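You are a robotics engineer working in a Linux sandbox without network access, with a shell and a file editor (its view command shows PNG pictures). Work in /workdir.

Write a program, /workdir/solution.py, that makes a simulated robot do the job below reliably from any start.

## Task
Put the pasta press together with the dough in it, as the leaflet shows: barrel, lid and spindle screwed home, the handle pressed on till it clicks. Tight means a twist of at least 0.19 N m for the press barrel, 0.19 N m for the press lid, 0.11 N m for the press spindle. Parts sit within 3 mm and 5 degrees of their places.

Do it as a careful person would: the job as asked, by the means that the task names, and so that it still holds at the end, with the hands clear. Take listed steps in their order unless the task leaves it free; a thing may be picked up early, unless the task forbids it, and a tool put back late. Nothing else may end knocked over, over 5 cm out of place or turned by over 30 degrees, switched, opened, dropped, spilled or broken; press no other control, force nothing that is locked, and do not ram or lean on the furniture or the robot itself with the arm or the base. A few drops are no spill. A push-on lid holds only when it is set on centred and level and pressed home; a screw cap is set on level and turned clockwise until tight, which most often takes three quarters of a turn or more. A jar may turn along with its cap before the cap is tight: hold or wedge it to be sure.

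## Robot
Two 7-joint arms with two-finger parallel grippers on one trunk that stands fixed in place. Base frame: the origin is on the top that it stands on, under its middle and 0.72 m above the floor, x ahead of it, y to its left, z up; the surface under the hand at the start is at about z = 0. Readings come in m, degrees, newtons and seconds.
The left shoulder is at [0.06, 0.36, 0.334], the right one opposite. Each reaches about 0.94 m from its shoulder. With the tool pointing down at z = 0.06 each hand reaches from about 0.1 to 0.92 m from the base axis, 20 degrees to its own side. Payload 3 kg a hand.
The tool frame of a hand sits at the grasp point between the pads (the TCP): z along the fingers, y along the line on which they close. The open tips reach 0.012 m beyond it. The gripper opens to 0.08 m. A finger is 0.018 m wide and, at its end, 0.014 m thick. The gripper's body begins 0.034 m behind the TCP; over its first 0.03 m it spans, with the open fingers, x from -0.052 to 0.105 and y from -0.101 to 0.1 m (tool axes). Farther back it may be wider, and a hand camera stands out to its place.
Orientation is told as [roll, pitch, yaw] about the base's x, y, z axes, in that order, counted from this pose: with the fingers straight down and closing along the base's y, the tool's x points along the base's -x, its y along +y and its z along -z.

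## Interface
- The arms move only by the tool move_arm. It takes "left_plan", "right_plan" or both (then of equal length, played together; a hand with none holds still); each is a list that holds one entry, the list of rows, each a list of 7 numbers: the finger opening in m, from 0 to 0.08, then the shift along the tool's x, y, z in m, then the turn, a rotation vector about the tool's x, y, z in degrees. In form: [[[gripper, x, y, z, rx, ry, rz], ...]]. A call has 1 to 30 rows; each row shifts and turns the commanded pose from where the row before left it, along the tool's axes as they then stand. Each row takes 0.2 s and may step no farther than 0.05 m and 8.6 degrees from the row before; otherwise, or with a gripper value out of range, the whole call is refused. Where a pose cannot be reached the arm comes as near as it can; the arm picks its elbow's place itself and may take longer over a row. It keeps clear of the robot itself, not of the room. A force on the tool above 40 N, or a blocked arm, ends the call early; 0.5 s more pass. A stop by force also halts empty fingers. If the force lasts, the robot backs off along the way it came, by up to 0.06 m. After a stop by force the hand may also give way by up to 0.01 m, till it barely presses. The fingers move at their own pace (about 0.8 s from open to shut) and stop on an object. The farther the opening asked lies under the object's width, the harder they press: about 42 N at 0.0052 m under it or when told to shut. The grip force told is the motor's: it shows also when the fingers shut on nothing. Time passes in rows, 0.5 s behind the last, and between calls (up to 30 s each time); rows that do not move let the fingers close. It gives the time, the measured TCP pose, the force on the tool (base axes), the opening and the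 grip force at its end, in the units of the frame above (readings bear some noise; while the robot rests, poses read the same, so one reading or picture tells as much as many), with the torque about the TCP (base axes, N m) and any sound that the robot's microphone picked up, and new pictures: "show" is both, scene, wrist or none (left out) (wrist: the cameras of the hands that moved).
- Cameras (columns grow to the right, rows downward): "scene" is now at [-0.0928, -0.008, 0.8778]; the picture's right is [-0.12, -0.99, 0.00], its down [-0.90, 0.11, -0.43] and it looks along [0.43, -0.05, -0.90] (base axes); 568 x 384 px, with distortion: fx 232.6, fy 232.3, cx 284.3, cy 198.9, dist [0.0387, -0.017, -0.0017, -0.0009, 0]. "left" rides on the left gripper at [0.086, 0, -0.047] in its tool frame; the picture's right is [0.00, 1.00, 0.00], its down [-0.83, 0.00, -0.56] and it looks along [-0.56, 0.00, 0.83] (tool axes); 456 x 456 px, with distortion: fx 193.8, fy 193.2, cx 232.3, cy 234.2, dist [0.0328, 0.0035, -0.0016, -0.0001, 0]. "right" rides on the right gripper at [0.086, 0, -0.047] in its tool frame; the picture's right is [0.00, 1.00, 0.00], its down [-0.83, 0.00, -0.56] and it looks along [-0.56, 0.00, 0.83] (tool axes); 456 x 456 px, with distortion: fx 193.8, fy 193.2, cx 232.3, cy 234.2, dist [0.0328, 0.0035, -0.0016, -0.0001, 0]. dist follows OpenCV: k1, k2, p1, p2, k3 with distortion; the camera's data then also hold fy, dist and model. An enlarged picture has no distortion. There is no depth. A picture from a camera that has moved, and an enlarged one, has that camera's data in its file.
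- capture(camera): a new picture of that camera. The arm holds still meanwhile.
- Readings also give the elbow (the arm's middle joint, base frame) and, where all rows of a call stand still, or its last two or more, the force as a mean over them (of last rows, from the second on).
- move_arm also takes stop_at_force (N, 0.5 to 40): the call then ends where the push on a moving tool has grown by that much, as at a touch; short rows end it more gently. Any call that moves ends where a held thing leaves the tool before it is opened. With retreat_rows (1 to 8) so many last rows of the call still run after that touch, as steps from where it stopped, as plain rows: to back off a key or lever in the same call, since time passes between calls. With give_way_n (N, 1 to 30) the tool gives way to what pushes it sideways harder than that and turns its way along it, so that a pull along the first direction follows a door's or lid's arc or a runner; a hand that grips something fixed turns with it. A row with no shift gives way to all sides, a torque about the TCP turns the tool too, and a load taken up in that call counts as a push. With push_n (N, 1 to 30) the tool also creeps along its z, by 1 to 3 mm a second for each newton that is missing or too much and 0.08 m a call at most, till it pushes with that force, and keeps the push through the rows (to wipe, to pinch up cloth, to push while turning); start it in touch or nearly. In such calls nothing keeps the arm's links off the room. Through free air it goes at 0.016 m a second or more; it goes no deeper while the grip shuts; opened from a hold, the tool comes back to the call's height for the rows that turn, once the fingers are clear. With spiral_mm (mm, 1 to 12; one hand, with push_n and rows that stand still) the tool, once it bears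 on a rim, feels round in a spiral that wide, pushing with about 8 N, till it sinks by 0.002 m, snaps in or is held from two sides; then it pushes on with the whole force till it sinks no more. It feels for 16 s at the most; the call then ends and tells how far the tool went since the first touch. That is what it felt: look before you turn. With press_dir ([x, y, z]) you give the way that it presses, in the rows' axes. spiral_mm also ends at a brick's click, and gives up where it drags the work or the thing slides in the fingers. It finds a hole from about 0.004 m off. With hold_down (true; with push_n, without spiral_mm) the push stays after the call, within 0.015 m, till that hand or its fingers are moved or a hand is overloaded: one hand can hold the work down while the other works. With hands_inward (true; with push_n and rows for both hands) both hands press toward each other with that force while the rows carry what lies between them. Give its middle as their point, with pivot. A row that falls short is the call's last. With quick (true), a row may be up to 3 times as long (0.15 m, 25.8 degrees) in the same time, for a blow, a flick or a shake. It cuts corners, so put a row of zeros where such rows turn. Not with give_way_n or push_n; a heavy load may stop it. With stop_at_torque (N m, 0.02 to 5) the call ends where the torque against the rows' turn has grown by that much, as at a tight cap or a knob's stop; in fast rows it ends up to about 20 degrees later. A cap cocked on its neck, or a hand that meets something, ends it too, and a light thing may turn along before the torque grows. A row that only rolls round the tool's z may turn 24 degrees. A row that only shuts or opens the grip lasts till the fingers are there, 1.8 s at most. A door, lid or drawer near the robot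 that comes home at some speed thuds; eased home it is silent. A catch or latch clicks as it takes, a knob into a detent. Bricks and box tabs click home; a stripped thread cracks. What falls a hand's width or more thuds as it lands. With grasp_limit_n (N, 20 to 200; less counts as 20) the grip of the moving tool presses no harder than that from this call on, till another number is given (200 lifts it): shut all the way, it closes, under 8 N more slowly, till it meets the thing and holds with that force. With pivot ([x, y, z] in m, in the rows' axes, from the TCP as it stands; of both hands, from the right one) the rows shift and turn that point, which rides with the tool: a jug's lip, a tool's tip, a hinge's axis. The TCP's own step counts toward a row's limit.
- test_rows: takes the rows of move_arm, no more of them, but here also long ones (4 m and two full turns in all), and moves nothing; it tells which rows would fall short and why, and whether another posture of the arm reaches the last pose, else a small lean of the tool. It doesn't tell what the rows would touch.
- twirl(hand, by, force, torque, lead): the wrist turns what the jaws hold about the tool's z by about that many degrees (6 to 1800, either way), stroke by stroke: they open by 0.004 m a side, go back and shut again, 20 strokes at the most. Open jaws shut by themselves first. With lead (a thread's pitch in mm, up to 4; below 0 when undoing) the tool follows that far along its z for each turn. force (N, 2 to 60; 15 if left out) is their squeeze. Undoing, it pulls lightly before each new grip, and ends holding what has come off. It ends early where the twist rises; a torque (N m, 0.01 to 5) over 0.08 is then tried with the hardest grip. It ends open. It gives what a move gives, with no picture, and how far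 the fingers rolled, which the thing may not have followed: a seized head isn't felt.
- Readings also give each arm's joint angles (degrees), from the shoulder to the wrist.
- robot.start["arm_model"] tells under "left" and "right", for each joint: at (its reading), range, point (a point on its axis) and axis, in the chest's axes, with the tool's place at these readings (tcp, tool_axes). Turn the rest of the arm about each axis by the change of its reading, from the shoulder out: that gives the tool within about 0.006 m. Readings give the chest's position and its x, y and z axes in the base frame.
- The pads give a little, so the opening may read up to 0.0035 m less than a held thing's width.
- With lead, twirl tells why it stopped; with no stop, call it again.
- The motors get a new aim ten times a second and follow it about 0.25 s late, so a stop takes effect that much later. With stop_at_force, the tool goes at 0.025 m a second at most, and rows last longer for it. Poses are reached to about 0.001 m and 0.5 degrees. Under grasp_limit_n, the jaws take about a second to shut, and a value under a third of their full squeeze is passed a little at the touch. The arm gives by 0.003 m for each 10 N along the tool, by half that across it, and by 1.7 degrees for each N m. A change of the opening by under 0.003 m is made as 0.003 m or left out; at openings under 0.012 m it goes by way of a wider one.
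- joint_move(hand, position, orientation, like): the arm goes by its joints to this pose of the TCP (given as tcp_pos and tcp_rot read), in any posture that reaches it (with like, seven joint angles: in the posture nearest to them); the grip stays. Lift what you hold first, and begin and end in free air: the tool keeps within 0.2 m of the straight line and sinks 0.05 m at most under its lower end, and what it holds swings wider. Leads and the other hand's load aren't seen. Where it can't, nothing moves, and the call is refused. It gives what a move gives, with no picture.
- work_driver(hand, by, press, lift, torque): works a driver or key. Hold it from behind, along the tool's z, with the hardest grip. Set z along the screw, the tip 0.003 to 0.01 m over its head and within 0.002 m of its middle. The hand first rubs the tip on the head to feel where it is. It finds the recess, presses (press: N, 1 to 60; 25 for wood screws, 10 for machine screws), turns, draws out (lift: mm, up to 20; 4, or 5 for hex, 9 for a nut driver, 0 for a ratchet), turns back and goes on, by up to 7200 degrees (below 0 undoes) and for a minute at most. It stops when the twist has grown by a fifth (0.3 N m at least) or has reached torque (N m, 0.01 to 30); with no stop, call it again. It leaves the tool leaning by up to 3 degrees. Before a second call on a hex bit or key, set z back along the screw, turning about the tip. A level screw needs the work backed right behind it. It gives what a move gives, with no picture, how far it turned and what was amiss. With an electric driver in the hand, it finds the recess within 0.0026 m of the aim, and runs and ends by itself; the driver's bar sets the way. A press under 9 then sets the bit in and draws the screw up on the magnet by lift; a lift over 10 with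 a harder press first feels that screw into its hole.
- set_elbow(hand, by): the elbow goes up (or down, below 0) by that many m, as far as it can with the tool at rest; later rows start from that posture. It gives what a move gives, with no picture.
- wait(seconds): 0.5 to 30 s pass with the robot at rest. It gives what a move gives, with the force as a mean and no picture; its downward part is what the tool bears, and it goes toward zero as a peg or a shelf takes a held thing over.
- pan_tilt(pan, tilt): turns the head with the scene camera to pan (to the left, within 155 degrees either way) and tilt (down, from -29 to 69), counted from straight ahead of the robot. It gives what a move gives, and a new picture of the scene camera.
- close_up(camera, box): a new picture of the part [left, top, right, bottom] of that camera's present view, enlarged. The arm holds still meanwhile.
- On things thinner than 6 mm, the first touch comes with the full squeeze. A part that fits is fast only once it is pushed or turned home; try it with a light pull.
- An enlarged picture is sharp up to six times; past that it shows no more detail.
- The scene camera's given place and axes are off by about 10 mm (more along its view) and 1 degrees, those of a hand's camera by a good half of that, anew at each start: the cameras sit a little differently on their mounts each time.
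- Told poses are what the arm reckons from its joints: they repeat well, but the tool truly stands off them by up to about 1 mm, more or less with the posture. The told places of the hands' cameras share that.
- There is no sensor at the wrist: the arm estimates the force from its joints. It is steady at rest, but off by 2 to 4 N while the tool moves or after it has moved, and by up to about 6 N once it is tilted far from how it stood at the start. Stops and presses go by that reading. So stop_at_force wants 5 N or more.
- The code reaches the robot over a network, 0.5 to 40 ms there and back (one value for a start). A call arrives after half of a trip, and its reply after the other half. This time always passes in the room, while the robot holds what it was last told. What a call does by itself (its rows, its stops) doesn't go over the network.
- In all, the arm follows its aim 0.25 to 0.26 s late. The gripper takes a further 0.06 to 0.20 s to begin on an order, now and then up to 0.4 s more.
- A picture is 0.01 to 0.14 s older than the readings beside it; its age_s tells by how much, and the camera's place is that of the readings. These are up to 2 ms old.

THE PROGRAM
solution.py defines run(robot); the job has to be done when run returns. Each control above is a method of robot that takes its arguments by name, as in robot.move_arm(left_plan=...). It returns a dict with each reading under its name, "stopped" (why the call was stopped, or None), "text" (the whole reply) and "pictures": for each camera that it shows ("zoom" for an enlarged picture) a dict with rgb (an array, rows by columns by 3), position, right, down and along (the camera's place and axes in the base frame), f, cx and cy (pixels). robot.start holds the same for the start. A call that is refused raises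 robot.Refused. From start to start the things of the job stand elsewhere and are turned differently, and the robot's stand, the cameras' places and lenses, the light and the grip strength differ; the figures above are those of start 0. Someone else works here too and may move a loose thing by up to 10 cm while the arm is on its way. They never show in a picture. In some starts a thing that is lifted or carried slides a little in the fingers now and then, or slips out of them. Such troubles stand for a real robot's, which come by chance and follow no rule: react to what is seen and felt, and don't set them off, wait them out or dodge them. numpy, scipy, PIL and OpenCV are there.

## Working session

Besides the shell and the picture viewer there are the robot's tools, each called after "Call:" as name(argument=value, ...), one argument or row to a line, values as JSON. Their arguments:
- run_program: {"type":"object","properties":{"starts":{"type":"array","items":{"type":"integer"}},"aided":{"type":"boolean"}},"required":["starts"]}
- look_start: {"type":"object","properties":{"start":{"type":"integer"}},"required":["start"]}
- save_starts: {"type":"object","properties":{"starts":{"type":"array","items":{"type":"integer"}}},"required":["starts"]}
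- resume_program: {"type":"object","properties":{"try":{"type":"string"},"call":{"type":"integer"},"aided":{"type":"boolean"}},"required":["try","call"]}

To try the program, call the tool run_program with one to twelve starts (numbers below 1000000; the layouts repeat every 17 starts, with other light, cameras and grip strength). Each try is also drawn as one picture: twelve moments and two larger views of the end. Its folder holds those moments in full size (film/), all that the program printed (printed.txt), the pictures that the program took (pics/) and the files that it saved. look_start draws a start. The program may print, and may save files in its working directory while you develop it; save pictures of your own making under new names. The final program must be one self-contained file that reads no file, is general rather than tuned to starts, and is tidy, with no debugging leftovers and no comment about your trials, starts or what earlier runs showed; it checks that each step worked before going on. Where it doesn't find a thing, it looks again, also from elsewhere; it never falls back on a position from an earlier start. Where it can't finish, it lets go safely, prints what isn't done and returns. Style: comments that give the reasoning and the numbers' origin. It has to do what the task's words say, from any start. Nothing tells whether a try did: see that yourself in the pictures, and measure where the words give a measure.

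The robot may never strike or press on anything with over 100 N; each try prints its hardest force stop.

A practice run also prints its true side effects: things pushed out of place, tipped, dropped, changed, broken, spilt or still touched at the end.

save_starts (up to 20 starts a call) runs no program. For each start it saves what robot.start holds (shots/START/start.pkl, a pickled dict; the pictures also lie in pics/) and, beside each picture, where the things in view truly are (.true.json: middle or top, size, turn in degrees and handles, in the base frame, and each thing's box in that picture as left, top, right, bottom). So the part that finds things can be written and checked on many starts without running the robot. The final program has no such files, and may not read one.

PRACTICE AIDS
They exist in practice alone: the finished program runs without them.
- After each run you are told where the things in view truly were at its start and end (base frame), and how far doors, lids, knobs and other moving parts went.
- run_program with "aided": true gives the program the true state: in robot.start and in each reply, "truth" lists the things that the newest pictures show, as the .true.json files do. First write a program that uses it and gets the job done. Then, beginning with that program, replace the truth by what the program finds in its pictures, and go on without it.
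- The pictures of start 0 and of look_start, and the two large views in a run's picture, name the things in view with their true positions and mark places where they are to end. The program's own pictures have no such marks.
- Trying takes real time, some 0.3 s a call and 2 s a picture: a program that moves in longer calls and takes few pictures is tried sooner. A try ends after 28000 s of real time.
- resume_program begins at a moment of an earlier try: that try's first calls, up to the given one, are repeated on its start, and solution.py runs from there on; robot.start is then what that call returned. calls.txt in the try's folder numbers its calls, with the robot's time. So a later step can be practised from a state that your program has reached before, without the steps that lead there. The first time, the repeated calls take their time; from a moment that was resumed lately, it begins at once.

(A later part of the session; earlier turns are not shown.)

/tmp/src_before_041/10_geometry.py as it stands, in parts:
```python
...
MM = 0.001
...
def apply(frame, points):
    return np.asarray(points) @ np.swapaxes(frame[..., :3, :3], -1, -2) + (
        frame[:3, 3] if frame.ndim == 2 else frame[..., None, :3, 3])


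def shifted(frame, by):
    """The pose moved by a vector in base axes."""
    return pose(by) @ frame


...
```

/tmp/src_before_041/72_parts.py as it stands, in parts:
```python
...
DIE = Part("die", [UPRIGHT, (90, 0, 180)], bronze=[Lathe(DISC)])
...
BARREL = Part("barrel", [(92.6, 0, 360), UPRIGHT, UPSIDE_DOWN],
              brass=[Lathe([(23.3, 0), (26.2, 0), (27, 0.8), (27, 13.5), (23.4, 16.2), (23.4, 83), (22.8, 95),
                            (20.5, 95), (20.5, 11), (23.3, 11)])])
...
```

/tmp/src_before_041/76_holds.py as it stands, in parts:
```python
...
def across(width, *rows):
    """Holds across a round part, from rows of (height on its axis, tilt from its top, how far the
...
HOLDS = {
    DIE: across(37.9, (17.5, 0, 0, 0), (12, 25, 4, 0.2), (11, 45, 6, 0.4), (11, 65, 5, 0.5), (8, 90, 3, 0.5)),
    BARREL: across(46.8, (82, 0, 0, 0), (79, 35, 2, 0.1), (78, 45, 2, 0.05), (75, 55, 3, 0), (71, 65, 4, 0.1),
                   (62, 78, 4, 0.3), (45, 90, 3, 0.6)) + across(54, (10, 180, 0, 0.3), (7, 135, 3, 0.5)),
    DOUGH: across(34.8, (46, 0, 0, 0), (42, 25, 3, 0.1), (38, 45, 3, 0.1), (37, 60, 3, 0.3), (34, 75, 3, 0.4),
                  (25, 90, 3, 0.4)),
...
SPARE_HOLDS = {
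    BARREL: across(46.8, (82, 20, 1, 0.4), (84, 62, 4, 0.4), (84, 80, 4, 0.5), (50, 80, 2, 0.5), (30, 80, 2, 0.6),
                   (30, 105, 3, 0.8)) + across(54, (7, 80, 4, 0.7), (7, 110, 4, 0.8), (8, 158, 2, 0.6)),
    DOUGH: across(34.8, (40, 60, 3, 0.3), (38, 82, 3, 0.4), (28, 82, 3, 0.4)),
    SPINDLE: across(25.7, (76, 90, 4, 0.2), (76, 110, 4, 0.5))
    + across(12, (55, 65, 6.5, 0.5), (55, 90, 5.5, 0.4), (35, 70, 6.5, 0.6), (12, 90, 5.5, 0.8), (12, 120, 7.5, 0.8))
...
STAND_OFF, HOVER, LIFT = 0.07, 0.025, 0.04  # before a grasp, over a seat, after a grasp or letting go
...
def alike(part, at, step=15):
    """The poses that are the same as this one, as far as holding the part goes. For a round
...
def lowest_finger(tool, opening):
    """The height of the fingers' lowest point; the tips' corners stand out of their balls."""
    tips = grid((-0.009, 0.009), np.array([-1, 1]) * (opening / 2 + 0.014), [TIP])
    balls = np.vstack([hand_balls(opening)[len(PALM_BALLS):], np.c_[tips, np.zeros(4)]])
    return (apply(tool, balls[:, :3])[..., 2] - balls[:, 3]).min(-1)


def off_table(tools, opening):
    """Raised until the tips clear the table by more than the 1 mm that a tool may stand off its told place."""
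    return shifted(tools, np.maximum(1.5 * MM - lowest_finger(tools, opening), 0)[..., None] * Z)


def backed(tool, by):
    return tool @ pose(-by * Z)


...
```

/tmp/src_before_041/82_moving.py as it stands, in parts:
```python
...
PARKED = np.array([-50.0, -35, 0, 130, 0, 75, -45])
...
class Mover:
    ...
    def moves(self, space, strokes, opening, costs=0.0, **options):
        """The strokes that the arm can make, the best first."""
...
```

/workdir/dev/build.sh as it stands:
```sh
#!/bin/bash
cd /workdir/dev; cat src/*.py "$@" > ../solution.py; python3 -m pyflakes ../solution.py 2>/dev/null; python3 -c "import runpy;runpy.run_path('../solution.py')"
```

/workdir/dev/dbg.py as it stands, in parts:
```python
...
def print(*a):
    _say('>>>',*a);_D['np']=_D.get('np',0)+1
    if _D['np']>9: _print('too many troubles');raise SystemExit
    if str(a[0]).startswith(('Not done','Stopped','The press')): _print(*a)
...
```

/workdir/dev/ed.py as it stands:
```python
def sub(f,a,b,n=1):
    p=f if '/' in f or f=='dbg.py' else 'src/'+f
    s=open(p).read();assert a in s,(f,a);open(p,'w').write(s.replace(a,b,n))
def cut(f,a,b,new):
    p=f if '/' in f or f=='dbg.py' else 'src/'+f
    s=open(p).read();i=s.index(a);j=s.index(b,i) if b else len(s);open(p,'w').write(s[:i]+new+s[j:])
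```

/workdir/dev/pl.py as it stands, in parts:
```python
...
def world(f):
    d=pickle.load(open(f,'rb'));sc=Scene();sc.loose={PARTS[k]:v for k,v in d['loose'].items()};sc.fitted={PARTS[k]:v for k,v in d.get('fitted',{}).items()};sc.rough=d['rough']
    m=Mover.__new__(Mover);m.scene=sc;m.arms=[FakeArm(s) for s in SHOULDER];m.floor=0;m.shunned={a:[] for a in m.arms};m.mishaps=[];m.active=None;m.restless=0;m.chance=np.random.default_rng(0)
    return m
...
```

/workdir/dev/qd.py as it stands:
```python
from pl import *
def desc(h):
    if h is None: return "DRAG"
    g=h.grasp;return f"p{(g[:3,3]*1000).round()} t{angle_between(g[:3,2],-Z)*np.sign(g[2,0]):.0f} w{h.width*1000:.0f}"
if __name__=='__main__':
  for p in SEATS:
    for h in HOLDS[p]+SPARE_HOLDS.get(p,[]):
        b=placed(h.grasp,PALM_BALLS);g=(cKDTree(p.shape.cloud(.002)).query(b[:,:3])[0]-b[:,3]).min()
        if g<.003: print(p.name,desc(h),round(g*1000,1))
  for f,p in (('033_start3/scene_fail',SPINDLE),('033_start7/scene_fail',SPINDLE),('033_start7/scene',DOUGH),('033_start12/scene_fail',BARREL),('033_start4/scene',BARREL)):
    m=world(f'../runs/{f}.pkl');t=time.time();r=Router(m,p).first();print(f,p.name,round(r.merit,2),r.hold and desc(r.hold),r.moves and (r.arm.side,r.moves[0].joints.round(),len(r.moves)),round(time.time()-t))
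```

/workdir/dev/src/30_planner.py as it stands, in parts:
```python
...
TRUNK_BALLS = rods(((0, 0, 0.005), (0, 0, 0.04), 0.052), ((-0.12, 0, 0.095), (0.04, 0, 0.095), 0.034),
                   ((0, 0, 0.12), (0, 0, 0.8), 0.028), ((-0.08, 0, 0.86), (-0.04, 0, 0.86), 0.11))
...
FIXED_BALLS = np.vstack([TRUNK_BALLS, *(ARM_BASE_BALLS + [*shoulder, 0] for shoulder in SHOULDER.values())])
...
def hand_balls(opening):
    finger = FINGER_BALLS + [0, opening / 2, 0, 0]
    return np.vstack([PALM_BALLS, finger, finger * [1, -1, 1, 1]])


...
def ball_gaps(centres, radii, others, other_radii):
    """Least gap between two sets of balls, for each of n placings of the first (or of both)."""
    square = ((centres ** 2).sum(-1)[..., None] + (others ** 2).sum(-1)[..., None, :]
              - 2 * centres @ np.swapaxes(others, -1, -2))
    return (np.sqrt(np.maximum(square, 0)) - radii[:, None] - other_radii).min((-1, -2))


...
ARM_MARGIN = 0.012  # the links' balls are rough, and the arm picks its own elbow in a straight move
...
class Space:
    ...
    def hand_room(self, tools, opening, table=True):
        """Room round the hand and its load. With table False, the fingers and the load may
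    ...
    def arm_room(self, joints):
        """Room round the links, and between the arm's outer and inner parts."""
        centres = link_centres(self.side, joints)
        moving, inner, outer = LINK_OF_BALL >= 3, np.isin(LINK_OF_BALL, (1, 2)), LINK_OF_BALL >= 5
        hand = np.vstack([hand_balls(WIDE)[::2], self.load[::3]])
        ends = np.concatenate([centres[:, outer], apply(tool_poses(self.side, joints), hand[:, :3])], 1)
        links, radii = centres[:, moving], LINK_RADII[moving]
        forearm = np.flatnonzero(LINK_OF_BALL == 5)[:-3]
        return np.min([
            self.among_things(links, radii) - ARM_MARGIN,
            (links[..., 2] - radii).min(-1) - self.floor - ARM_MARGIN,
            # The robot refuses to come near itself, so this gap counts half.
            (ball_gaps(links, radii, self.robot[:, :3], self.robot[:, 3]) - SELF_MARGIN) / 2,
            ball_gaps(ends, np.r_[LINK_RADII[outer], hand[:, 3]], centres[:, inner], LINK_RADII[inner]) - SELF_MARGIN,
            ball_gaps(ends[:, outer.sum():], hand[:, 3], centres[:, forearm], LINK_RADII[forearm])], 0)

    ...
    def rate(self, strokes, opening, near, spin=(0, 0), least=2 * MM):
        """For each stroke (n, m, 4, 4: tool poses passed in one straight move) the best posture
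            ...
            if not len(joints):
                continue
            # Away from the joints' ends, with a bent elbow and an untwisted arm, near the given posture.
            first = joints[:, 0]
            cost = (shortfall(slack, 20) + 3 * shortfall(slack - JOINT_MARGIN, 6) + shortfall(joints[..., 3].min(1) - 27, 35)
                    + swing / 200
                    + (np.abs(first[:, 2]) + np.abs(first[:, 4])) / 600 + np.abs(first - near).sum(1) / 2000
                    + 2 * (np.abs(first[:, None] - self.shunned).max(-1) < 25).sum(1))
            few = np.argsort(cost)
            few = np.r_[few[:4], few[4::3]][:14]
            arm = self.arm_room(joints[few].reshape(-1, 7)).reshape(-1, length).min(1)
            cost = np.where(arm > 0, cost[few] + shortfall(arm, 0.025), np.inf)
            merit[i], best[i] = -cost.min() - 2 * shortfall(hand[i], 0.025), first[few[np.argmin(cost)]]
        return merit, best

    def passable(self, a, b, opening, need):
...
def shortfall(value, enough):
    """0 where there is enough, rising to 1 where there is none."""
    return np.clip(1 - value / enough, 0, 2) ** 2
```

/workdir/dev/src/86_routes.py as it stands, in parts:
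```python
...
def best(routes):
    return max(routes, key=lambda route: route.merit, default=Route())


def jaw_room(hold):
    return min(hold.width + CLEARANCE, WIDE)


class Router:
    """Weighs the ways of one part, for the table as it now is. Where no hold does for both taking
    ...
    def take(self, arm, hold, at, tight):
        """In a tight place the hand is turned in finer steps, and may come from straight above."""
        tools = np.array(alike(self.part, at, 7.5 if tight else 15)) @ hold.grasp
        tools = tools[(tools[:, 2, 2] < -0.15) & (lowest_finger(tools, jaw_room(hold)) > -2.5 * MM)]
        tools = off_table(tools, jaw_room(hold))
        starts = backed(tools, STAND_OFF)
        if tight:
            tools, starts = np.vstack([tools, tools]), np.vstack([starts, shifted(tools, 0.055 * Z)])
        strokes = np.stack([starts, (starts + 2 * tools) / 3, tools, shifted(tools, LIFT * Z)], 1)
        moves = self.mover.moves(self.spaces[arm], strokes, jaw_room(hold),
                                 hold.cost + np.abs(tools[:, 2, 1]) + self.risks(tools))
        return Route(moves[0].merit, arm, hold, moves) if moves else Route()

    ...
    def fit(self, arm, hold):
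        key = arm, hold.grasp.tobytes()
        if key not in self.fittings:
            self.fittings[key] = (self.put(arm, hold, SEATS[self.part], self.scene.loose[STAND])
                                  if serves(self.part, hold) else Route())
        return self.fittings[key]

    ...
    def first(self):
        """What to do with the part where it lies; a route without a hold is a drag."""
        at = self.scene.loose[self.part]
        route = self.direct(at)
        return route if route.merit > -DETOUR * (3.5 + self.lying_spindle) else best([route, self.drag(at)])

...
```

```bash
cd /workdir/dev; cat > q.py <<'E'
from qd import *
m=world('/workdir/runs/039_start12/scene.pkl');sc=m.scene;del sc.loose[DIE];sc.fitted[DIE]=.1021
R=Router(m,BARREL);at=sc.loose[BARREL];a=m.arms[1];sp=R.spaces[a];nt=len(TRUNK_BALLS);nb=len(FIXED_BALLS)
for h in across(46.8,(45,90,3,0),(50,80,2,0),(30,80,2,0),(62,78,4,0))[::2]:
    T=np.array(alike(BARREL,at,7.5))@h.grasp;T=T[(T[:,2,2]<-.15)&(lowest_finger(T,jaw_room(h))>-.0025)];T=off_table(T,jaw_room(h))
    for t in T:
        if abs(t[2,1])<.25: continue
        st=np.array([backed(t,.07),t,shifted(t,LIFT*Z)]);balls=hand_balls(jaw_room(h));C=apply(st,balls[:,:3])
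        g=lambda b:(ball_gaps(C,balls[:,3],b[:,:3],b[:,3])*1000).round()
        if sp.hand_room(st,jaw_room(h),False).min()>-.015: print(desc(h),round(np.degrees(np.arcsin(t[2,1]))),'post',g(sp.robot[:nt]),'base',g(sp.robot[nt:nb]),'other',g(sp.robot[nb:]),(sp.hand_room(st,jaw_room(h),False)*1000).round(),sp.rate(st[None],jaw_room(h),PARKED,least=-.02))
E
timeout 500 ./py q.py; W=200 ./seg 39 3 236 460 200 | grep -E "FIRST|NEXT|REFUSED|>>>"
```

```text
p[-3.  0. 45.] t-90 w47 -24 post [79. 79. 84.] base [42.  7. 10.] other [27. 18.  5.] [23.  3.  1.] (array([-inf]), array([[  55.2488,   26.0015,   29.4937,  139.4011,   -0.2408,   -3.226 , -128.    ]]))
p[-3.  0. 45.] t-90 w47 -18 post [85. 82. 89.] base [27. -2.  1.] other [14.  9.  2.] [10. -6. -3.] (array([-4.4634]), array([[ 33.6165,  35.7869,  46.0665, 130.4662, -60.2312,  15.6318, -80.    ]]))
p[-2.  0. 50.] t-80 w47 -18 post [60. 63. 70.] base [42.  3. 10.] other [30. 23. 11.] [26. -1.  6.] (array([-inf]), array([[  99.5729,   22.8667,   -9.3316,  139.746 ,   -1.7376,   -3.9804, -113.    ]]))
p[-2.  0. 30.] t-80 w47 -18 post [75. 80. 86.] base [29. -5. -3.] other [17. 10. -2.] [13. -9. -7.] (array([-inf]), array([[  95.1182,   23.6679,   -6.7901,  137.9494,   -0.9839,   -3.2186, -116.    ]]))
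p[-4.  0. 63.] t-78 w47 -18 post [46. 50. 58.] base [53.  8. 21.] other [43. 35. 21.] [39.  4. 17.] (array([-inf]), array([[ 109.9268,   23.1846,  -17.3467,  141.3738,   -0.8495,   -5.7637, -110.    ]]))
[236] REFUSED joint_move [-30. -53. 122. 114. 19. 72. -50.] it found no way there; nothing moved
[247] NEXT barrel merit -3.94 right hold p[2.1 0.1 4.7] tilt 147.6 w54 q [-30. 66. 92. 134. 26. -8. 100.] seat None HANDOVER hold p[ 0. 0. 82.] tilt 0.0 w47
[310] NEXT barrel merit -0.23 left hold p[ 1.4 0.3 82.2] tilt 0.1 w47 q [ 45. -12. 5. 139. 1. 53. 31.] seat 0.118 [0.3525 0.0078] 
[436] FIRST dough merit -0.43 left hold p[ 0. 0. 46.] tilt 0.0 w35 q [ -4. 15. 35. 140. -18. 29. -149.] seat None 
[459] NEXT dough merit -0.16 left hold p[-0.1 0.2 46.4] tilt -0.5 w35 q [ 46. -13. 4. 138. 1. 55. -149.] seat 0.195 [0.3522 0.0084] 
```

```bash
cd /workdir/dev; cat > /tmp/p1.py <<'E'
from ed import *
f='30_planner.py'
cut(f,"            few = np.argsort(cost)\n","        return merit, best\n","""            order, total = np.argsort(cost), np.full(len(cost), np.inf)
            for few in (np.r_[order[:4], order[4:34:3]], order[34::4]):  # the odd ones only where the plain ones are cramped
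                if len(few) and total.min() > cost[few[0]] + 0.3:
                    arm = self.arm_room(joints[few].reshape(-1, 7)).reshape(-1, length).min(1)
                    total[few] = np.where(arm > 0, cost[few] + shortfall(arm, 0.025), np.inf)
            merit[i], best[i] = -total.min() - 2 * shortfall(hand[i], 0.025), first[np.argmin(total)]
""")
sub(f,"""            (links[..., 2] - radii).min(-1) - self.floor - ARM_MARGIN,
""","""            (links[..., 2] - radii).min(-1) - self.floor - ARM_MARGIN,
            (np.hypot(np.maximum(links[..., 0] + 0.05, 0), links[..., 1]) - radii).min(-1),  # not behind the post
""")
f='86_routes.py'
sub(f,"""        tools = tools[(tools[:, 2, 2] < -0.15) & (lowest_finger(tools, jaw_room(hold)) > -2.5 * MM)]
""","""        leeway = max(2.5 * MM, hold.width / 10 * tight)  # a thick part stays between the pads when the hand is raised
        tools = tools[(tools[:, 2, 2] < -0.15) & (lowest_finger(tools, jaw_room(hold)) > -leeway)]
""")
E
PYTHONPATH=. python3 /tmp/p1.py; cat > q.py <<'E'
from qd import *
import sys
s=sys.argv[1]
m=world(f'/workdir/runs/039_start{s}/scene.pkl');sc=m.scene;del sc.loose[DIE];sc.fitted[DIE]=.1021
R=Router(m,BARREL);at=sc.loose[BARREL];print(apply(at,BARREL.shape.middle),at[:3,2])
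for h in HOLDS[BARREL]+SPARE_HOLDS[BARREL]:
  for a in m.arms:
    r=R.take(a,h,at,True)
    if r.moves: print(a.side,desc(h),round(r.merit,1),r.moves[0].joints.round(),len(r.moves),'roll',np.degrees(np.arcsin(r.moves[0].stroke[2][2,1])).round(),'fit',round(R.fit(a,h).merit,1))
t=time.time();r=Router(m,BARREL).first();print(r.merit,desc(r.hold),r.moves and r.moves[0].joints.round(),time.time()-t)
E
(timeout 500 ./py q.py 12 > /tmp/a1.txt 2>&1 & timeout 500 ./py q.py 3 > /tmp/a2.txt 2>&1; wait); cat /tmp/a1.txt /tmp/a2.txt
```

```text
[0.0687 0.2187 0.0253] [-0.8854 -0.4627 -0.0451]
right p[-4.  0. 63.] t-78 w47 -1.9 [  36.   40.   48.  126. -103.   21.  -38.] 2 roll -24.0 fit -1.6
right p[-4.  0. 85.] t-80 w47 -2.1 [  45.   34.   39.  127. -100.   14.  -35.] 1 roll -24.0 fit -1.3
right p[-2.  0. 50.] t-80 w47 -2.8 [  36.   34.   44.  130. -101.   14.  -38.] 2 roll -24.0 fit -2.3
-3.347089701605766 p[-4.  0. 85.] t-80 w47 [  45.   34.   39.  127. -100.   14.  -35.] 17.13332486152649
[0.1064 0.0835 0.0253] [ 0.6221 -0.7816 -0.0465]
left p[-2.  0.  5.] t-135 w54 -4.7 [  20.  -57.  109.  158. -151.  -15. -137.] 2 roll 24.0 fit -inf
left p[2. 0. 5.] t135 w54 -4.3 [  20.  -57.  109.  158. -151.  -15.   43.] 4 roll -24.0 fit -inf
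right p[2. 0. 5.] t135 w54 -2.6 [-133.  -49. -126.  110.  -52.   92.    1.] 3 roll 0.0 fit -inf
right p[-3.  0. 29.] t-105 w47 -3.7 [  15.   57.   71.  125.  -52.   71. -191.] 1 roll -18.0 fit -inf
right p[ 3.  0. 29.] t105 w47 -4.0 [ 17.  51.  68. 126. -47.  67. -14.] 1 roll 18.0 fit -inf
left p[-4.  0.  8.] t-80 w54 -5.0 [  -4.   39.   71.  151.  154.  -24. -143.] 2 roll -24.0 fit -inf
right p[-4.  0.  8.] t-80 w54 -2.2 [  -0.   75.   75.  131.  -60.   59. -191.] 4 roll -24.0 fit -inf
left p[4. 0. 8.] t80 w54 -5.4 [ -4.  39.  71. 151. 154. -24.  37.] 2 roll 24.0 fit -inf
right p[4. 0. 8.] t80 w54 -2.5 [  3.  64.  71. 132. -49.  50. -17.] 4 roll 24.0 fit -inf
right p[-4.  0.  6.] t-110 w54 -2.8 [  15.   82.   83.  122.  -79.   97. -173.] 1 roll -6.0 fit -inf
-6.032233266740203 p[-4.  0.  8.] t-80 w54 [  -0.   75.   75.  131.  -60.   59. -191.] 89.28958582878113
```

```bash
cd /workdir/dev; ./build.sh dbg.py; cat sm
```

```text
#!/bin/bash
# one-run summary: troubles, screw turns, negatives, end
for d in $(ls -d /workdir/runs/$(printf %03d $1)_start* | sort -t t -k3 -n); do
echo "== ${d##*_} $(grep -E 'SCREWED' $d/log.txt | awk '{printf "%s:%.1f ",$4,$5}') $(grep -c 'NEG RESULT.*True' $d/log.txt)neg $(grep END $d/log.txt | cut -c1-90) $(grep -o 'hardest at [0-9]* N' $d/log.txt | tail -1)"
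grep '>>>' $d/log.txt | grep -v 'The press is' | sed -E 's/ c[0-9]+\] >>>/]/' | cut -c1-130 | head -${2:-5}
done
```

Call:
run_program(
  starts=[1712,1703,1700,1701,1707,1708,1711,1715,1709,1704,1710,1702],
  aided=false,
)

```text
start 1712: the program ran to its end; ended at 571 s after 203 calls; force stops 0; side effects: none; picture: runs/041_start1712/film.png
truly, at the start (base frame, m): pasta press stand middle [0.417, 0.072, 0.055], turned -99.0 degrees; bronze pasta die middle [0.25, 0.272, 0.008], turned -176.0 degrees; pasta dough middle [0.314, 0.234, 0.025], turned 91.0 degrees; press piston middle [0.244, -0.106, 0.013], turned -110.0 degrees; press barrel middle [0.07, 0.219, 0.026], turned -153.0 degrees; press lid middle [0.272, 0.133, 0.017], turned 119.0 degrees; press spindle middle [0.272, -0.006, 0.011], turned -28.0 degrees; press handle middle [0.126, -0.022, 0.01], turned -43.0 degrees; skewer rack leaflet middle [0.649, -0.58, 0.118], turned -90.0 degrees; drip pan middle [0.428, -0.29, 0.013], turned -90.0 degrees; drying rod middle [0.348, 0.449, 0.017], turned -90.0 degrees; drying rod middle [0.355, 0.489, 0.017], turned -90.0 degrees; drying rod middle [0.35, 0.409, 0.017], turned -90.0 degrees; drying rod middle [0.351, 0.529, 0.017], turned -90.0 degrees; drying rod middle [0.345, 0.369, 0.017], turned -90.0 degrees; rod rest middle [0.35, 0.488, 0.01], turned -90.0 degrees
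truly, at the end (base frame, m): pasta press stand middle [0.417, 0.072, 0.055], turned -99.0 degrees; bronze pasta die middle [0.417, 0.072, 0.11], turned 64.0 degrees; pasta dough middle [0.314, 0.234, 0.025], turned 91.0 degrees; press piston middle [0.244, -0.106, 0.013], turned -110.0 degrees; press barrel middle [0.07, 0.219, 0.026], turned -153.0 degrees; press lid middle [0.272, 0.133, 0.017], turned 119.0 degrees; press spindle middle [0.272, -0.006, 0.011], turned -28.0 degrees; press handle middle [0.126, -0.022, 0.01], turned -43.0 degrees
too many troubles
too many troubles

start 1703: the program ran to its end; ended at 1167 s after 585 calls; force stops 0; side effects: none; picture: runs/041_start1703/film.png
truly, at the start (base frame, m): pasta press stand middle [0.353, 0.007, 0.055], turned -93.0 degrees; bronze pasta die middle [0.27, -0.211, 0.008], turned 174.0 degrees; pasta dough middle [0.471, 0.093, 0.025], turned -87.0 degrees; press piston middle [0.229, 0.083, 0.013], turned 67.0 degrees; press barrel middle [0.108, 0.083, 0.026], turned -52.0 degrees; press lid middle [0.199, -0.219, 0.017], turned -75.0 degrees; press spindle middle [0.453, -0.055, 0.016], turned -36.0 degrees; press handle middle [0.14, -0.064, 0.01], turned 8.0 degrees; spindle holder middle [0.36, -0.18, 0.018], turned -90.0 degrees; drip pan middle [0.428, -0.39, 0.013], turned -90.0 degrees; notched rail middle [0.322, -0.39, 0.036], turned -90.0 degrees; pasta press leaflet middle [0.64, 0.034, 0.118], turned -93.0 degrees; rack handle middle [0.209, -0.33, 0.045], turned 0.0 degrees; notched rail middle [0.267, -0.39, 0.036], turned -90.0 degrees; dough board middle [0.42, 0.16, 0.005], turned -86.0 degrees; rail holder middle [0.265, -0.39, 0.01], turned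 -90.0 degrees
truly, at the end (base frame, m): pasta press stand middle [0.353, 0.007, 0.055], turned -93.0 degrees; pasta dough middle [0.351, 0.006, 0.143], turned -94.0 degrees; press piston middle [0.353, 0.007, 0.181], turned 32.0 degrees; press barrel middle [0.353, 0.007, 0.148], turned 72.0 degrees; press lid middle [0.353, 0.007, 0.201], turned 161.0 degrees; press spindle middle [0.353, 0.007, 0.241], turned -121.0 degrees; press handle middle [0.353, 0.007, 0.286], turned 58.0 degrees
The press is together.

start 1700: the program ran to its end; ended at 1001 s after 512 calls; force stops 0; side effects: none; picture: runs/041_start1700/film.png
truly, at the start (base frame, m): pasta press stand middle [0.389, -0.037, 0.055], turned -11.0 degrees; bronze pasta die middle [0.307, 0.162, 0.008], turned 10.0 degrees; pasta dough middle [0.444, 0.216, 0.025], turned -94.0 degrees; press piston middle [0.247, 0.04, 0.013], turned 76.0 degrees; press barrel middle [0.184, 0.125, 0.026], turned 20.0 degrees; press lid middle [0.218, -0.228, 0.017], turned 100.0 degrees; press spindle middle [0.505, -0.192, 0.011], turned 117.0 degrees; press handle middle [0.179, -0.098, 0.01], turned 156.0 degrees; pasta press leaflet middle [0.643, 0.084, 0.118], turned -92.0 degrees; dough board middle [0.42, 0.16, 0.005], turned -86.0 degrees; drying rod middle [0.345, 0.269, 0.017], turned -90.0 degrees; drying rod middle [0.35, 0.309, 0.017], turned -90.0 degrees
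truly, at the end (base frame, m): pasta press stand middle [0.389, -0.037, 0.055], turned -12.0 degrees; bronze pasta die middle [0.389, -0.037, 0.11], turned 28.0 degrees; pasta dough middle [0.387, -0.035, 0.143], turned -104.0 degrees; press barrel middle [0.389, -0.037, 0.148], turned 33.0 degrees; press lid middle [0.389, -0.037, 0.201], turned 164.0 degrees; press spindle middle [0.389, -0.037, 0.241], turned -46.0 degrees; press handle middle [0.389, -0.037, 0.286], turned 135.0 degrees
The press is together.

start 1701: the program ran to its end; ended at 686 s after 383 calls; force stops 0; side effects: pp spindle is still touched; picture: runs/041_start1701/film.png
truly, at the start (base frame, m): pasta press stand middle [0.413, 0.015, 0.055], turned -175.0 degrees; bronze pasta die middle [0.127, 0.097, 0.008], turned 121.0 degrees; pasta dough middle [0.456, -0.104, 0.025], turned 119.0 degrees; press piston middle [0.102, -0.008, 0.013], turned 5.0 degrees; press barrel middle [0.267, 0.146, 0.026], turned 98.0 degrees; press lid middle [0.233, -0.218, 0.017], turned -118.0 degrees; press spindle middle [0.183, -0.174, 0.011], turned -83.0 degrees; press handle middle [0.132, -0.095, 0.01], turned -169.0 degrees; pasta press leaflet middle [0.654, 0.042, 0.118], turned -90.0 degrees; spindle holder middle [0.36, -0.18, 0.018], turned -90.0 degrees; dough board middle [0.42, 0.16, 0.005], turned -86.0 degrees; drip pan middle [0.428, -0.39, 0.013], turned -90.0 degrees; notched rail middle [0.322, -0.39, 0.036], turned -90.0 degrees
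truly, at the end (base frame, m): pasta press stand middle [0.413, 0.015, 0.055], turned -175.0 degrees; press barrel middle [0.413, 0.015, 0.148], turned -71.0 degrees; press spindle middle [0.273, -0.11, 0.07], turned 14.0 degrees; press handle middle [0.132, -0.095, 0.01], turned -169.0 degrees; rack handle middle [0.209, -0.33, 0.045], turned 0.0 degrees; notched rail middle [0.267, -0.39, 0.036], turned -90.0 degrees; notched rail middle [0.322, -0.39, 0.036], turned -90.0 degrees; rail holder middle [0.265, -0.39, 0.01], turned -90.0 degrees; drip pan middle [0.428, -0.39, 0.013], turned -90.0 degrees; rack handle middle [0.209, -0.45, 0.045], turned 0.0 degrees; dough board middle [0.42, 0.16, 0.005], turned -86.0 degrees; pasta press leaflet middle [0.654, 0.042, 0.118], turned -90.0 degrees; drying rod middle [0.345, 0.269, 0.017], turned -90.0 degrees
too many troubles
too many troubles

start 1707: the program ran to its end; ended at 1005 s after 532 calls; force stops 0; side effects: none; picture: runs/041_start1707/film.png
truly, at the start (base frame, m): pasta press stand middle [0.36, -0.01, 0.055], turned -90.0 degrees; bronze pasta die middle [0.061, 0.075, 0.008], turned 148.0 degrees; pasta dough middle [0.483, 0.108, 0.017], turned 13.0 degrees; press piston middle [0.209, 0.131, 0.013], turned 161.0 degrees; press barrel middle [0.169, -0.063, 0.026], turned -56.0 degrees; press lid middle [0.247, -0.199, 0.017], turned -6.0 degrees; press spindle middle [0.483, -0.019, 0.011], turned 163.0 degrees; press handle middle [0.321, 0.173, 0.01], turned -129.0 degrees; pasta press leaflet middle [0.652, 0.074, 0.118], turned -88.0 degrees; drip pan middle [0.428, -0.39, 0.013], turned -90.0 degrees; spindle holder middle [0.36, -0.18, 0.018], turned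 -90.0 degrees; dough board middle [0.435, 0.187, 0.005], turned -77.0 degrees; notched rail middle [0.322, -0.39, 0.036], turned -90.0 degrees; drying rod middle [0.345, 0.269, 0.017], turned -90.0 degrees; drying rod middle [0.35, 0.309, 0.017], turned -90.0 degrees; notched rail middle [0.267, -0.39, 0.036], turned -90.0 degrees
truly, at the end (base frame, m): pasta press stand middle [0.355, -0.012, 0.055], turned -94.0 degrees; pasta dough middle [0.356, -0.013, 0.143], turned 134.0 degrees; press piston middle [0.354, -0.012, 0.181], turned 131.0 degrees; press barrel middle [0.355, -0.012, 0.148], turned -48.0 degrees; press lid middle [0.355, -0.012, 0.201], turned 9.0 degrees; press spindle middle [0.355, -0.012, 0.241], turned 65.0 degrees; press handle middle [0.355, -0.012, 0.286], turned 155.0 degrees
The press is together.

start 1708: the program ran to its end; ended at 990 s after 505 calls; force stops 0; side effects: none; picture: runs/041_start1708/film.png
truly, at the start (base frame, m): pasta press stand middle [0.36, -0.085, 0.055], turned 180.0 degrees; bronze pasta die middle [0.304, 0.069, 0.008], turned -113.0 degrees; pasta dough middle [0.433, -0.201, 0.025], turned -29.0 degrees; press piston middle [0.178, 0.096, 0.013], turned 12.0 degrees; press barrel middle [0.144, 0.006, 0.026], turned -163.0 degrees; press lid middle [0.261, -0.306, 0.017], turned -29.0 degrees; press spindle middle [0.077, -0.122, 0.01], turned 157.0 degrees; press handle middle [0.187, -0.183, 0.01], turned -178.0 degrees; pasta press leaflet middle [0.609, -0.138, 0.118], turned -91.0 degrees; spindle holder middle [0.36, -0.28, 0.018], turned -90.0 degrees; rack handle middle [0.209, -0.43, 0.045], turned 0.0 degrees; notched rail middle [0.322, -0.49, 0.036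], turned -90.0 degrees; dough board middle [0.42, 0.06, 0.005], turned -86.0 degrees; notched rail middle [0.267, -0.49, 0.036], turned -90.0 degrees; drip pan middle [0.428, -0.49, 0.013], turned -90.0 degrees; rack handle middle [0.209, -0.55, 0.045], turned 0.0 degrees
truly, at the end (base frame, m): pasta press stand middle [0.36, -0.085, 0.055], turned 179.0 degrees; bronze pasta die middle [0.36, -0.084, 0.11], turned -144.0 degrees; press piston middle [0.36, -0.084, 0.181], turned -65.0 degrees; press barrel middle [0.36, -0.085, 0.148], turned 92.0 degrees; press lid middle [0.36, -0.085, 0.201], turned 72.0 degrees; press spindle middle [0.36, -0.085, 0.241], turned -108.0 degrees; press handle middle [0.36, -0.085, 0.286], turned 158.0 degrees
The press is together.

start 1711: the program ran to its end; ended at 1003 s after 519 calls; force stops 0; side effects: none; picture: runs/041_start1711/film.png
truly, at the start (base frame, m): pasta press stand middle [0.41, -0.016, 0.055], turned 17.0 degrees; bronze pasta die middle [0.311, 0.132, 0.008], turned 132.0 degrees; pasta dough middle [0.385, 0.212, 0.025], turned -48.0 degrees; press piston middle [0.185, 0.216, 0.013], turned -79.0 degrees; press barrel middle [0.224, 0.106, 0.026], turned -102.0 degrees; press lid middle [0.173, -0.083, 0.017], turned 135.0 degrees; press spindle middle [0.192, -0.179, 0.011], turned 78.0 degrees; press handle middle [0.268, -0.034, 0.01], turned 86.0 degrees; pasta press leaflet middle [0.651, 0.002, 0.118], turned -89.0 degrees; drying rod middle [0.355, 0.389, 0.017], turned -90.0 degrees; drying rod middle [0.348, 0.349, 0.017], turned -90.0 degrees; drying rod middle [0.35, 0.309, 0.017], turned -90.0 degrees; drying rod middle [0.351, 0.429, 0.017],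 turned -90.0 degrees; rod rest middle [0.35, 0.388, 0.01], turned -90.0 degrees; drying rod middle [0.345, 0.269, 0.017], turned -90.0 degrees; spindle holder middle [0.36, -0.18, 0.018], turned -90.0 degrees
truly, at the end (base frame, m): pasta press stand middle [0.41, -0.016, 0.055], turned 16.0 degrees; bronze pasta die middle [0.411, -0.016, 0.11], turned 104.0 degrees; pasta dough middle [0.408, -0.014, 0.143], turned -48.0 degrees; press piston middle [0.411, -0.015, 0.181], turned 28.0 degrees; press barrel middle [0.41, -0.016, 0.148], turned 1.0 degrees; press lid middle [0.41, -0.016, 0.201], turned 166.0 degrees; press spindle middle [0.41, -0.016, 0.241], turned -23.0 degrees; press handle middle [0.41, -0.016, 0.286], turned 157.0 degrees
The press is together.

start 1715: the program ran to its end; ended at 1076 s after 557 calls; force stops 0; side effects: none; picture: runs/041_start1715/film.png
truly, at the start (base frame, m): pasta press stand middle [0.326, -0.02, 0.055], turned -81.0 degrees; bronze pasta die middle [0.099, 0.044, 0.008], turned 89.0 degrees; pasta dough middle [0.298, 0.134, 0.025], turned 45.0 degrees; press piston middle [0.094, 0.184, 0.013], turned 77.0 degrees; press barrel middle [0.196, 0.143, 0.026], turned 99.0 degrees; press lid middle [0.27, -0.212, 0.017], turned 12.0 degrees; press spindle middle [0.126, -0.178, 0.011], turned 98.0 degrees; press handle middle [0.145, -0.051, 0.01], turned -150.0 degrees; drying rod middle [0.35, 0.309, 0.017], turned -90.0 degrees; drying rod middle [0.345, 0.269, 0.017], turned -90.0 degrees; drying rod middle [0.348, 0.349, 0.017], turned -90.0 degrees; dough board middle [0.42, 0.16, 0.005], turned -86.0 degrees; drying rod middle [0.355, 0.389, 0.017], turned -90.0 degrees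; rod rest middle [0.35, 0.388, 0.01], turned -90.0 degrees; drying rod middle [0.351, 0.429, 0.017], turned -90.0 degrees; pasta press leaflet middle [0.625, 0.016, 0.118], turned -85.0 degrees
truly, at the end (base frame, m): pasta press stand middle [0.325, -0.02, 0.055], turned -82.0 degrees; pasta dough middle [0.325, -0.023, 0.143], turned 24.0 degrees; press piston middle [0.326, -0.02, 0.181], turned 91.0 degrees; press barrel middle [0.325, -0.02, 0.148], turned -9.0 degrees; press lid middle [0.325, -0.02, 0.201], turned 35.0 degrees; press spindle middle [0.325, -0.02, 0.241], turned 11.0 degrees; press handle middle [0.325, -0.02, 0.286], turned 8.0 degrees
The press is together.

start 1709: the program ran to its end; ended at 1405 s after 753 calls; force stops 0; side effects: none; picture: runs/041_start1709/film.png
truly, at the start (base frame, m): pasta press stand middle [0.355, -0.122, 0.055], turned -97.0 degrees; bronze pasta die middle [0.116, -0.082, 0.008], turned 179.0 degrees; pasta dough middle [0.504, 0.034, 0.021], turned 79.0 degrees; press piston middle [0.28, 0.048, 0.013], turned 179.0 degrees; press barrel middle [0.189, 0.063, 0.026], turned -3.0 degrees; press lid middle [0.167, -0.241, 0.017], turned -64.0 degrees; press spindle middle [0.226, -0.061, 0.01], turned -148.0 degrees; press handle middle [0.48, -0.131, 0.01], turned -96.0 degrees; pasta press leaflet middle [0.641, -0.155, 0.118], turned -91.0 degrees; spindle holder middle [0.36, -0.28, 0.018], turned -90.0 degrees; drying rod middle [0.35, 0.209, 0.017], turned -90.0 degrees; drying rod middle [0.355, 0.289, 0.017], turned -90.0 degrees; drying rod middle [0.348, 0.249, 0.017], turned -90.0 degrees; drying rod middle [0.345, 0.169, 0.017], turned -90.0 degrees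; rod rest middle [0.35, 0.288, 0.01], turned -90.0 degrees; drying rod middle [0.351, 0.329, 0.017], turned -90.0 degrees
truly, at the end (base frame, m): pasta press stand middle [0.355, -0.121, 0.055], turned -98.0 degrees; pasta dough middle [0.358, -0.121, 0.143], turned 126.0 degrees; press barrel middle [0.355, -0.121, 0.148], turned -37.0 degrees; press lid middle [0.355, -0.121, 0.201], turned -12.0 degrees; press spindle middle [0.355, -0.121, 0.241], turned -87.0 degrees; press handle middle [0.15, -0.12, 0.011], turned 135.0 degrees
too many troubles
too many troubles

start 1704: the program ran to its end; ended at 883 s after 444 calls; force stops 0; side effects: none; picture: runs/041_start1704/film.png
truly, at the start (base frame, m): pasta press stand middle [0.315, 0.084, 0.055], turned -90.0 degrees; bronze pasta die middle [0.191, 0.17, 0.008], turned 145.0 degrees; pasta dough middle [0.473, 0.118, 0.025], turned 101.0 degrees; press piston middle [0.449, -0.029, 0.013], turned 153.0 degrees; press barrel middle [0.143, 0.071, 0.026], turned 123.0 degrees; press lid middle [0.265, 0.278, 0.017], turned -47.0 degrees; press spindle middle [0.471, -0.112, 0.011], turned 49.0 degrees; press handle middle [0.231, -0.092, 0.01], turned -61.0 degrees; spindle holder middle [0.36, -0.08, 0.018], turned -90.0 degrees; drip pan middle [0.428, -0.29, 0.013], turned -90.0 degrees; pasta press leaflet middle [0.657, 0.092, 0.118], turned -91.0 degrees; notched rail middle [0.322, -0.29, 0.036], turned -90.0 degrees; notched rail middle [0.267, -0.29, 0.036], turned -90.0 degrees; rack handle middle [0.209, -0.23, 0.045], turned 0.0 degrees; dough board middle [0.42, 0.26, 0.005], turned -86.0 degrees; rail holder middle [0.265, -0.29, 0.01], turned -90.0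 degrees
truly, at the end (base frame, m): pasta press stand middle [0.315, 0.084, 0.055], turned -91.0 degrees; bronze pasta die middle [0.316, 0.084, 0.11], turned 114.0 degrees; pasta dough middle [0.316, 0.082, 0.143], turned 70.0 degrees; press barrel middle [0.315, 0.084, 0.148], turned -29.0 degrees; press lid middle [0.315, 0.084, 0.201], turned -63.0 degrees; press spindle middle [0.315, 0.084, 0.241], turned -108.0 degrees; press handle middle [0.315, 0.084, 0.286], turned -19.0 degrees
The press is together.

start 1710: the program ran to its end; ended at 943 s after 446 calls; force stops 0; side effects: none; picture: runs/041_start1710/film.png
truly, at the start (base frame, m): pasta press stand middle [0.406, -0.051, 0.055], turned -8.0 degrees; bronze pasta die middle [0.205, -0.112, 0.008], turned 55.0 degrees; pasta dough middle [0.141, -0.063, 0.025], turned -74.0 degrees; press piston middle [0.291, 0.192, 0.013], turned 112.0 degrees; press barrel middle [0.15, 0.203, 0.026], turned 144.0 degrees; press lid middle [0.185, -0.219, 0.017], turned 76.0 degrees; press spindle middle [0.284, -0.214, 0.011], turned -22.0 degrees; press handle middle [0.203, 0.079, 0.01], turned 151.0 degrees; drip pan middle [0.428, -0.39, 0.013], turned -90.0 degrees; notched rail middle [0.322, -0.39, 0.036], turned -90.0 degrees; pasta press leaflet middle [0.654, -0.004, 0.118], turned -91.0 degrees; notched rail middle [0.267, -0.39, 0.036], turned -90.0 degrees; spindle holder middle [0.36, -0.18, 0.018], turned -90.0 degrees; rail holder middle [0.265, -0.39, 0.01], turned -90.0 degrees; skewer rack leaflet middle [0.649, -0.68, 0.118], turned -90.0 degrees; rack handle middle [0.209, -0.33, 0.045], turned 0.0 degrees
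truly, at the end (base frame, m): pasta press stand middle [0.406, -0.051, 0.055], turned -10.0 degrees; bronze pasta die middle [0.406, -0.051, 0.11], turned 121.0 degrees; pasta dough middle [0.408, -0.052, 0.143], turned -66.0 degrees; press piston middle [0.406, -0.05, 0.181], turned 73.0 degrees; press barrel middle [0.406, -0.051, 0.148], turned -171.0 degrees; press lid middle [0.406, -0.051, 0.201], turned -23.0 degrees; press spindle middle [0.406, -0.051, 0.241], turned 29.0 degrees; press handle middle [0.406, -0.051, 0.286], turned 119.0 degrees
The press is together.

start 1702: the program ran to its end; ended at 858 s after 443 calls; force stops 0; side effects: none; picture: runs/041_start1702/film.png
truly, at the start (base frame, m): pasta press stand middle [0.385, -0.088, 0.055], turned -3.0 degrees; bronze pasta die middle [0.247, -0.211, 0.008], turned 175.0 degrees; pasta dough middle [0.272, 0.025, 0.025], turned 173.0 degrees; press piston middle [0.161, -0.266, 0.013], turned -140.0 degrees; press barrel middle [0.182, -0.027, 0.026], turned 180.0 degrees; press lid middle [0.258, -0.29, 0.017], turned -119.0 degrees; press spindle middle [0.425, -0.228, 0.01], turned 174.0 degrees; press handle middle [0.1, -0.173, 0.01], turned 18.0 degrees; spindle holder middle [0.36, -0.28, 0.018], turned -90.0 degrees; pasta press leaflet middle [0.635, -0.105, 0.118], turned -87.0 degrees; drip pan middle [0.428, -0.49, 0.013], turned -90.0 degrees; notched rail middle [0.322, -0.49, 0.036], turned -90.0 degrees; dough board middle [0.42, 0.06, 0.005], turned -86.0 degrees; rack handle middle [0.209, -0.43, 0.045], turned 0.0 degrees; notched rail middle [0.267, -0.49, 0.036], turned -90.0 degrees; rail holder middle [0.265, -0.49, 0.01], turned -90.0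 degrees
truly, at the end (base frame, m): pasta press stand middle [0.385, -0.088, 0.055], turned -4.0 degrees; press barrel middle [0.385, -0.088, 0.148], turned 70.0 degrees; press lid middle [0.385, -0.088, 0.201], turned -80.0 degrees; press spindle middle [0.385, -0.088, 0.241], turned 2.0 degrees; press handle middle [0.385, -0.088, 0.286], turned 90.0 degrees
The press is together.
```

```bash
cd /workdir/dev; ./sm 41 10
```

```text
== start1700 barrel:3.0 lid:3.0 spindle:4.6  0neg [1001 c270] END [] 
[813] handle: the handle has slipped out of the fingers
== start1701 barrel:3.0 lid:3.0  0neg [686 c176] END ['spindle', 'handle'] 
[598] spindle: the spindle does not go in
[603] spindle: cannot make out the spindle in the hand
[608] spindle: cannot make out the spindle in the hand
[620] spindle: cannot make out the spindle in the hand
[628] spindle: cannot make out the spindle in the hand
[636] spindle: cannot make out the spindle in the hand
[644] spindle: cannot make out the spindle in the hand
[652] spindle: cannot make out the spindle in the hand
[661] spindle: cannot make out the spindle in the hand
[670] spindle: cannot make out the spindle in the hand
== start1702 barrel:3.0 lid:3.0 spindle:4.1  0neg [858 c161] END [] 
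== start1703 barrel:3.0 lid:3.0 spindle:4.1  0neg [1167 c302] END [] 
[151] die: the die has slipped out of the fingers
[202] die: the die has slipped out of the fingers
[537] dough: the dough has slipped out of the fingers
== start1704 barrel:3.0 lid:3.0 spindle:4.0  0neg [883 c181] END [] 
[600] spindle: the spindle has slipped out of the fingers
== start1707 barrel:3.0 lid:3.0 spindle:4.1  0neg [1005 c189] END [] 
[196] die: the die has slipped out of the fingers
[707] spindle: the spindle has slipped out of the fingers
== start1708 barrel:3.0 lid:3.0 spindle:4.3  0neg [990 c279] END [] 
== start1709 barrel:3.0 lid:3.0 spindle:4.1  0neg [1405 c240] END ['handle'] 
[444] lid: the lid is not where it was
[986] handle: the handle does not go in
[1024] handle: the handle does not go in
[1068] handle: the handle does not go in
[1141] handle: the handle does not go in
[1181] handle: the handle does not go in
[1219] handle: the handle does not go in
[1297] handle: the handle does not go in
[1331] handle: the handle does not go in
[1370] handle: the handle does not go in
== start1710 barrel:3.0 lid:3.0 spindle:4.0  0neg [943 c268] END [] 
== start1711 barrel:3.0 lid:3.0 spindle:4.0  0neg [1003 c249] END [] 
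== start1712  0neg [571 c391] END ['barrel', 'dough', 'piston', 'lid', 'spindle', 'handle'] 
[186] barrel: the right arm falls short
[221] barrel: the right arm falls short
[266] barrel: the right arm falls short
[299] barrel: the right arm finds no way
[342] barrel: the left arm finds no way
[381] barrel: the left arm finds no way
[434] barrel: the right arm falls short
[497] barrel: the left arm finds no way
[530] barrel: the left arm has no way to its side
[571] barrel: the left arm has no way to its side
== start1715 barrel:3.0 lid:3.0 spindle:4.0  0neg [1076 c265] END [] 
[936] handle: the handle has slipped out of the fingers
```

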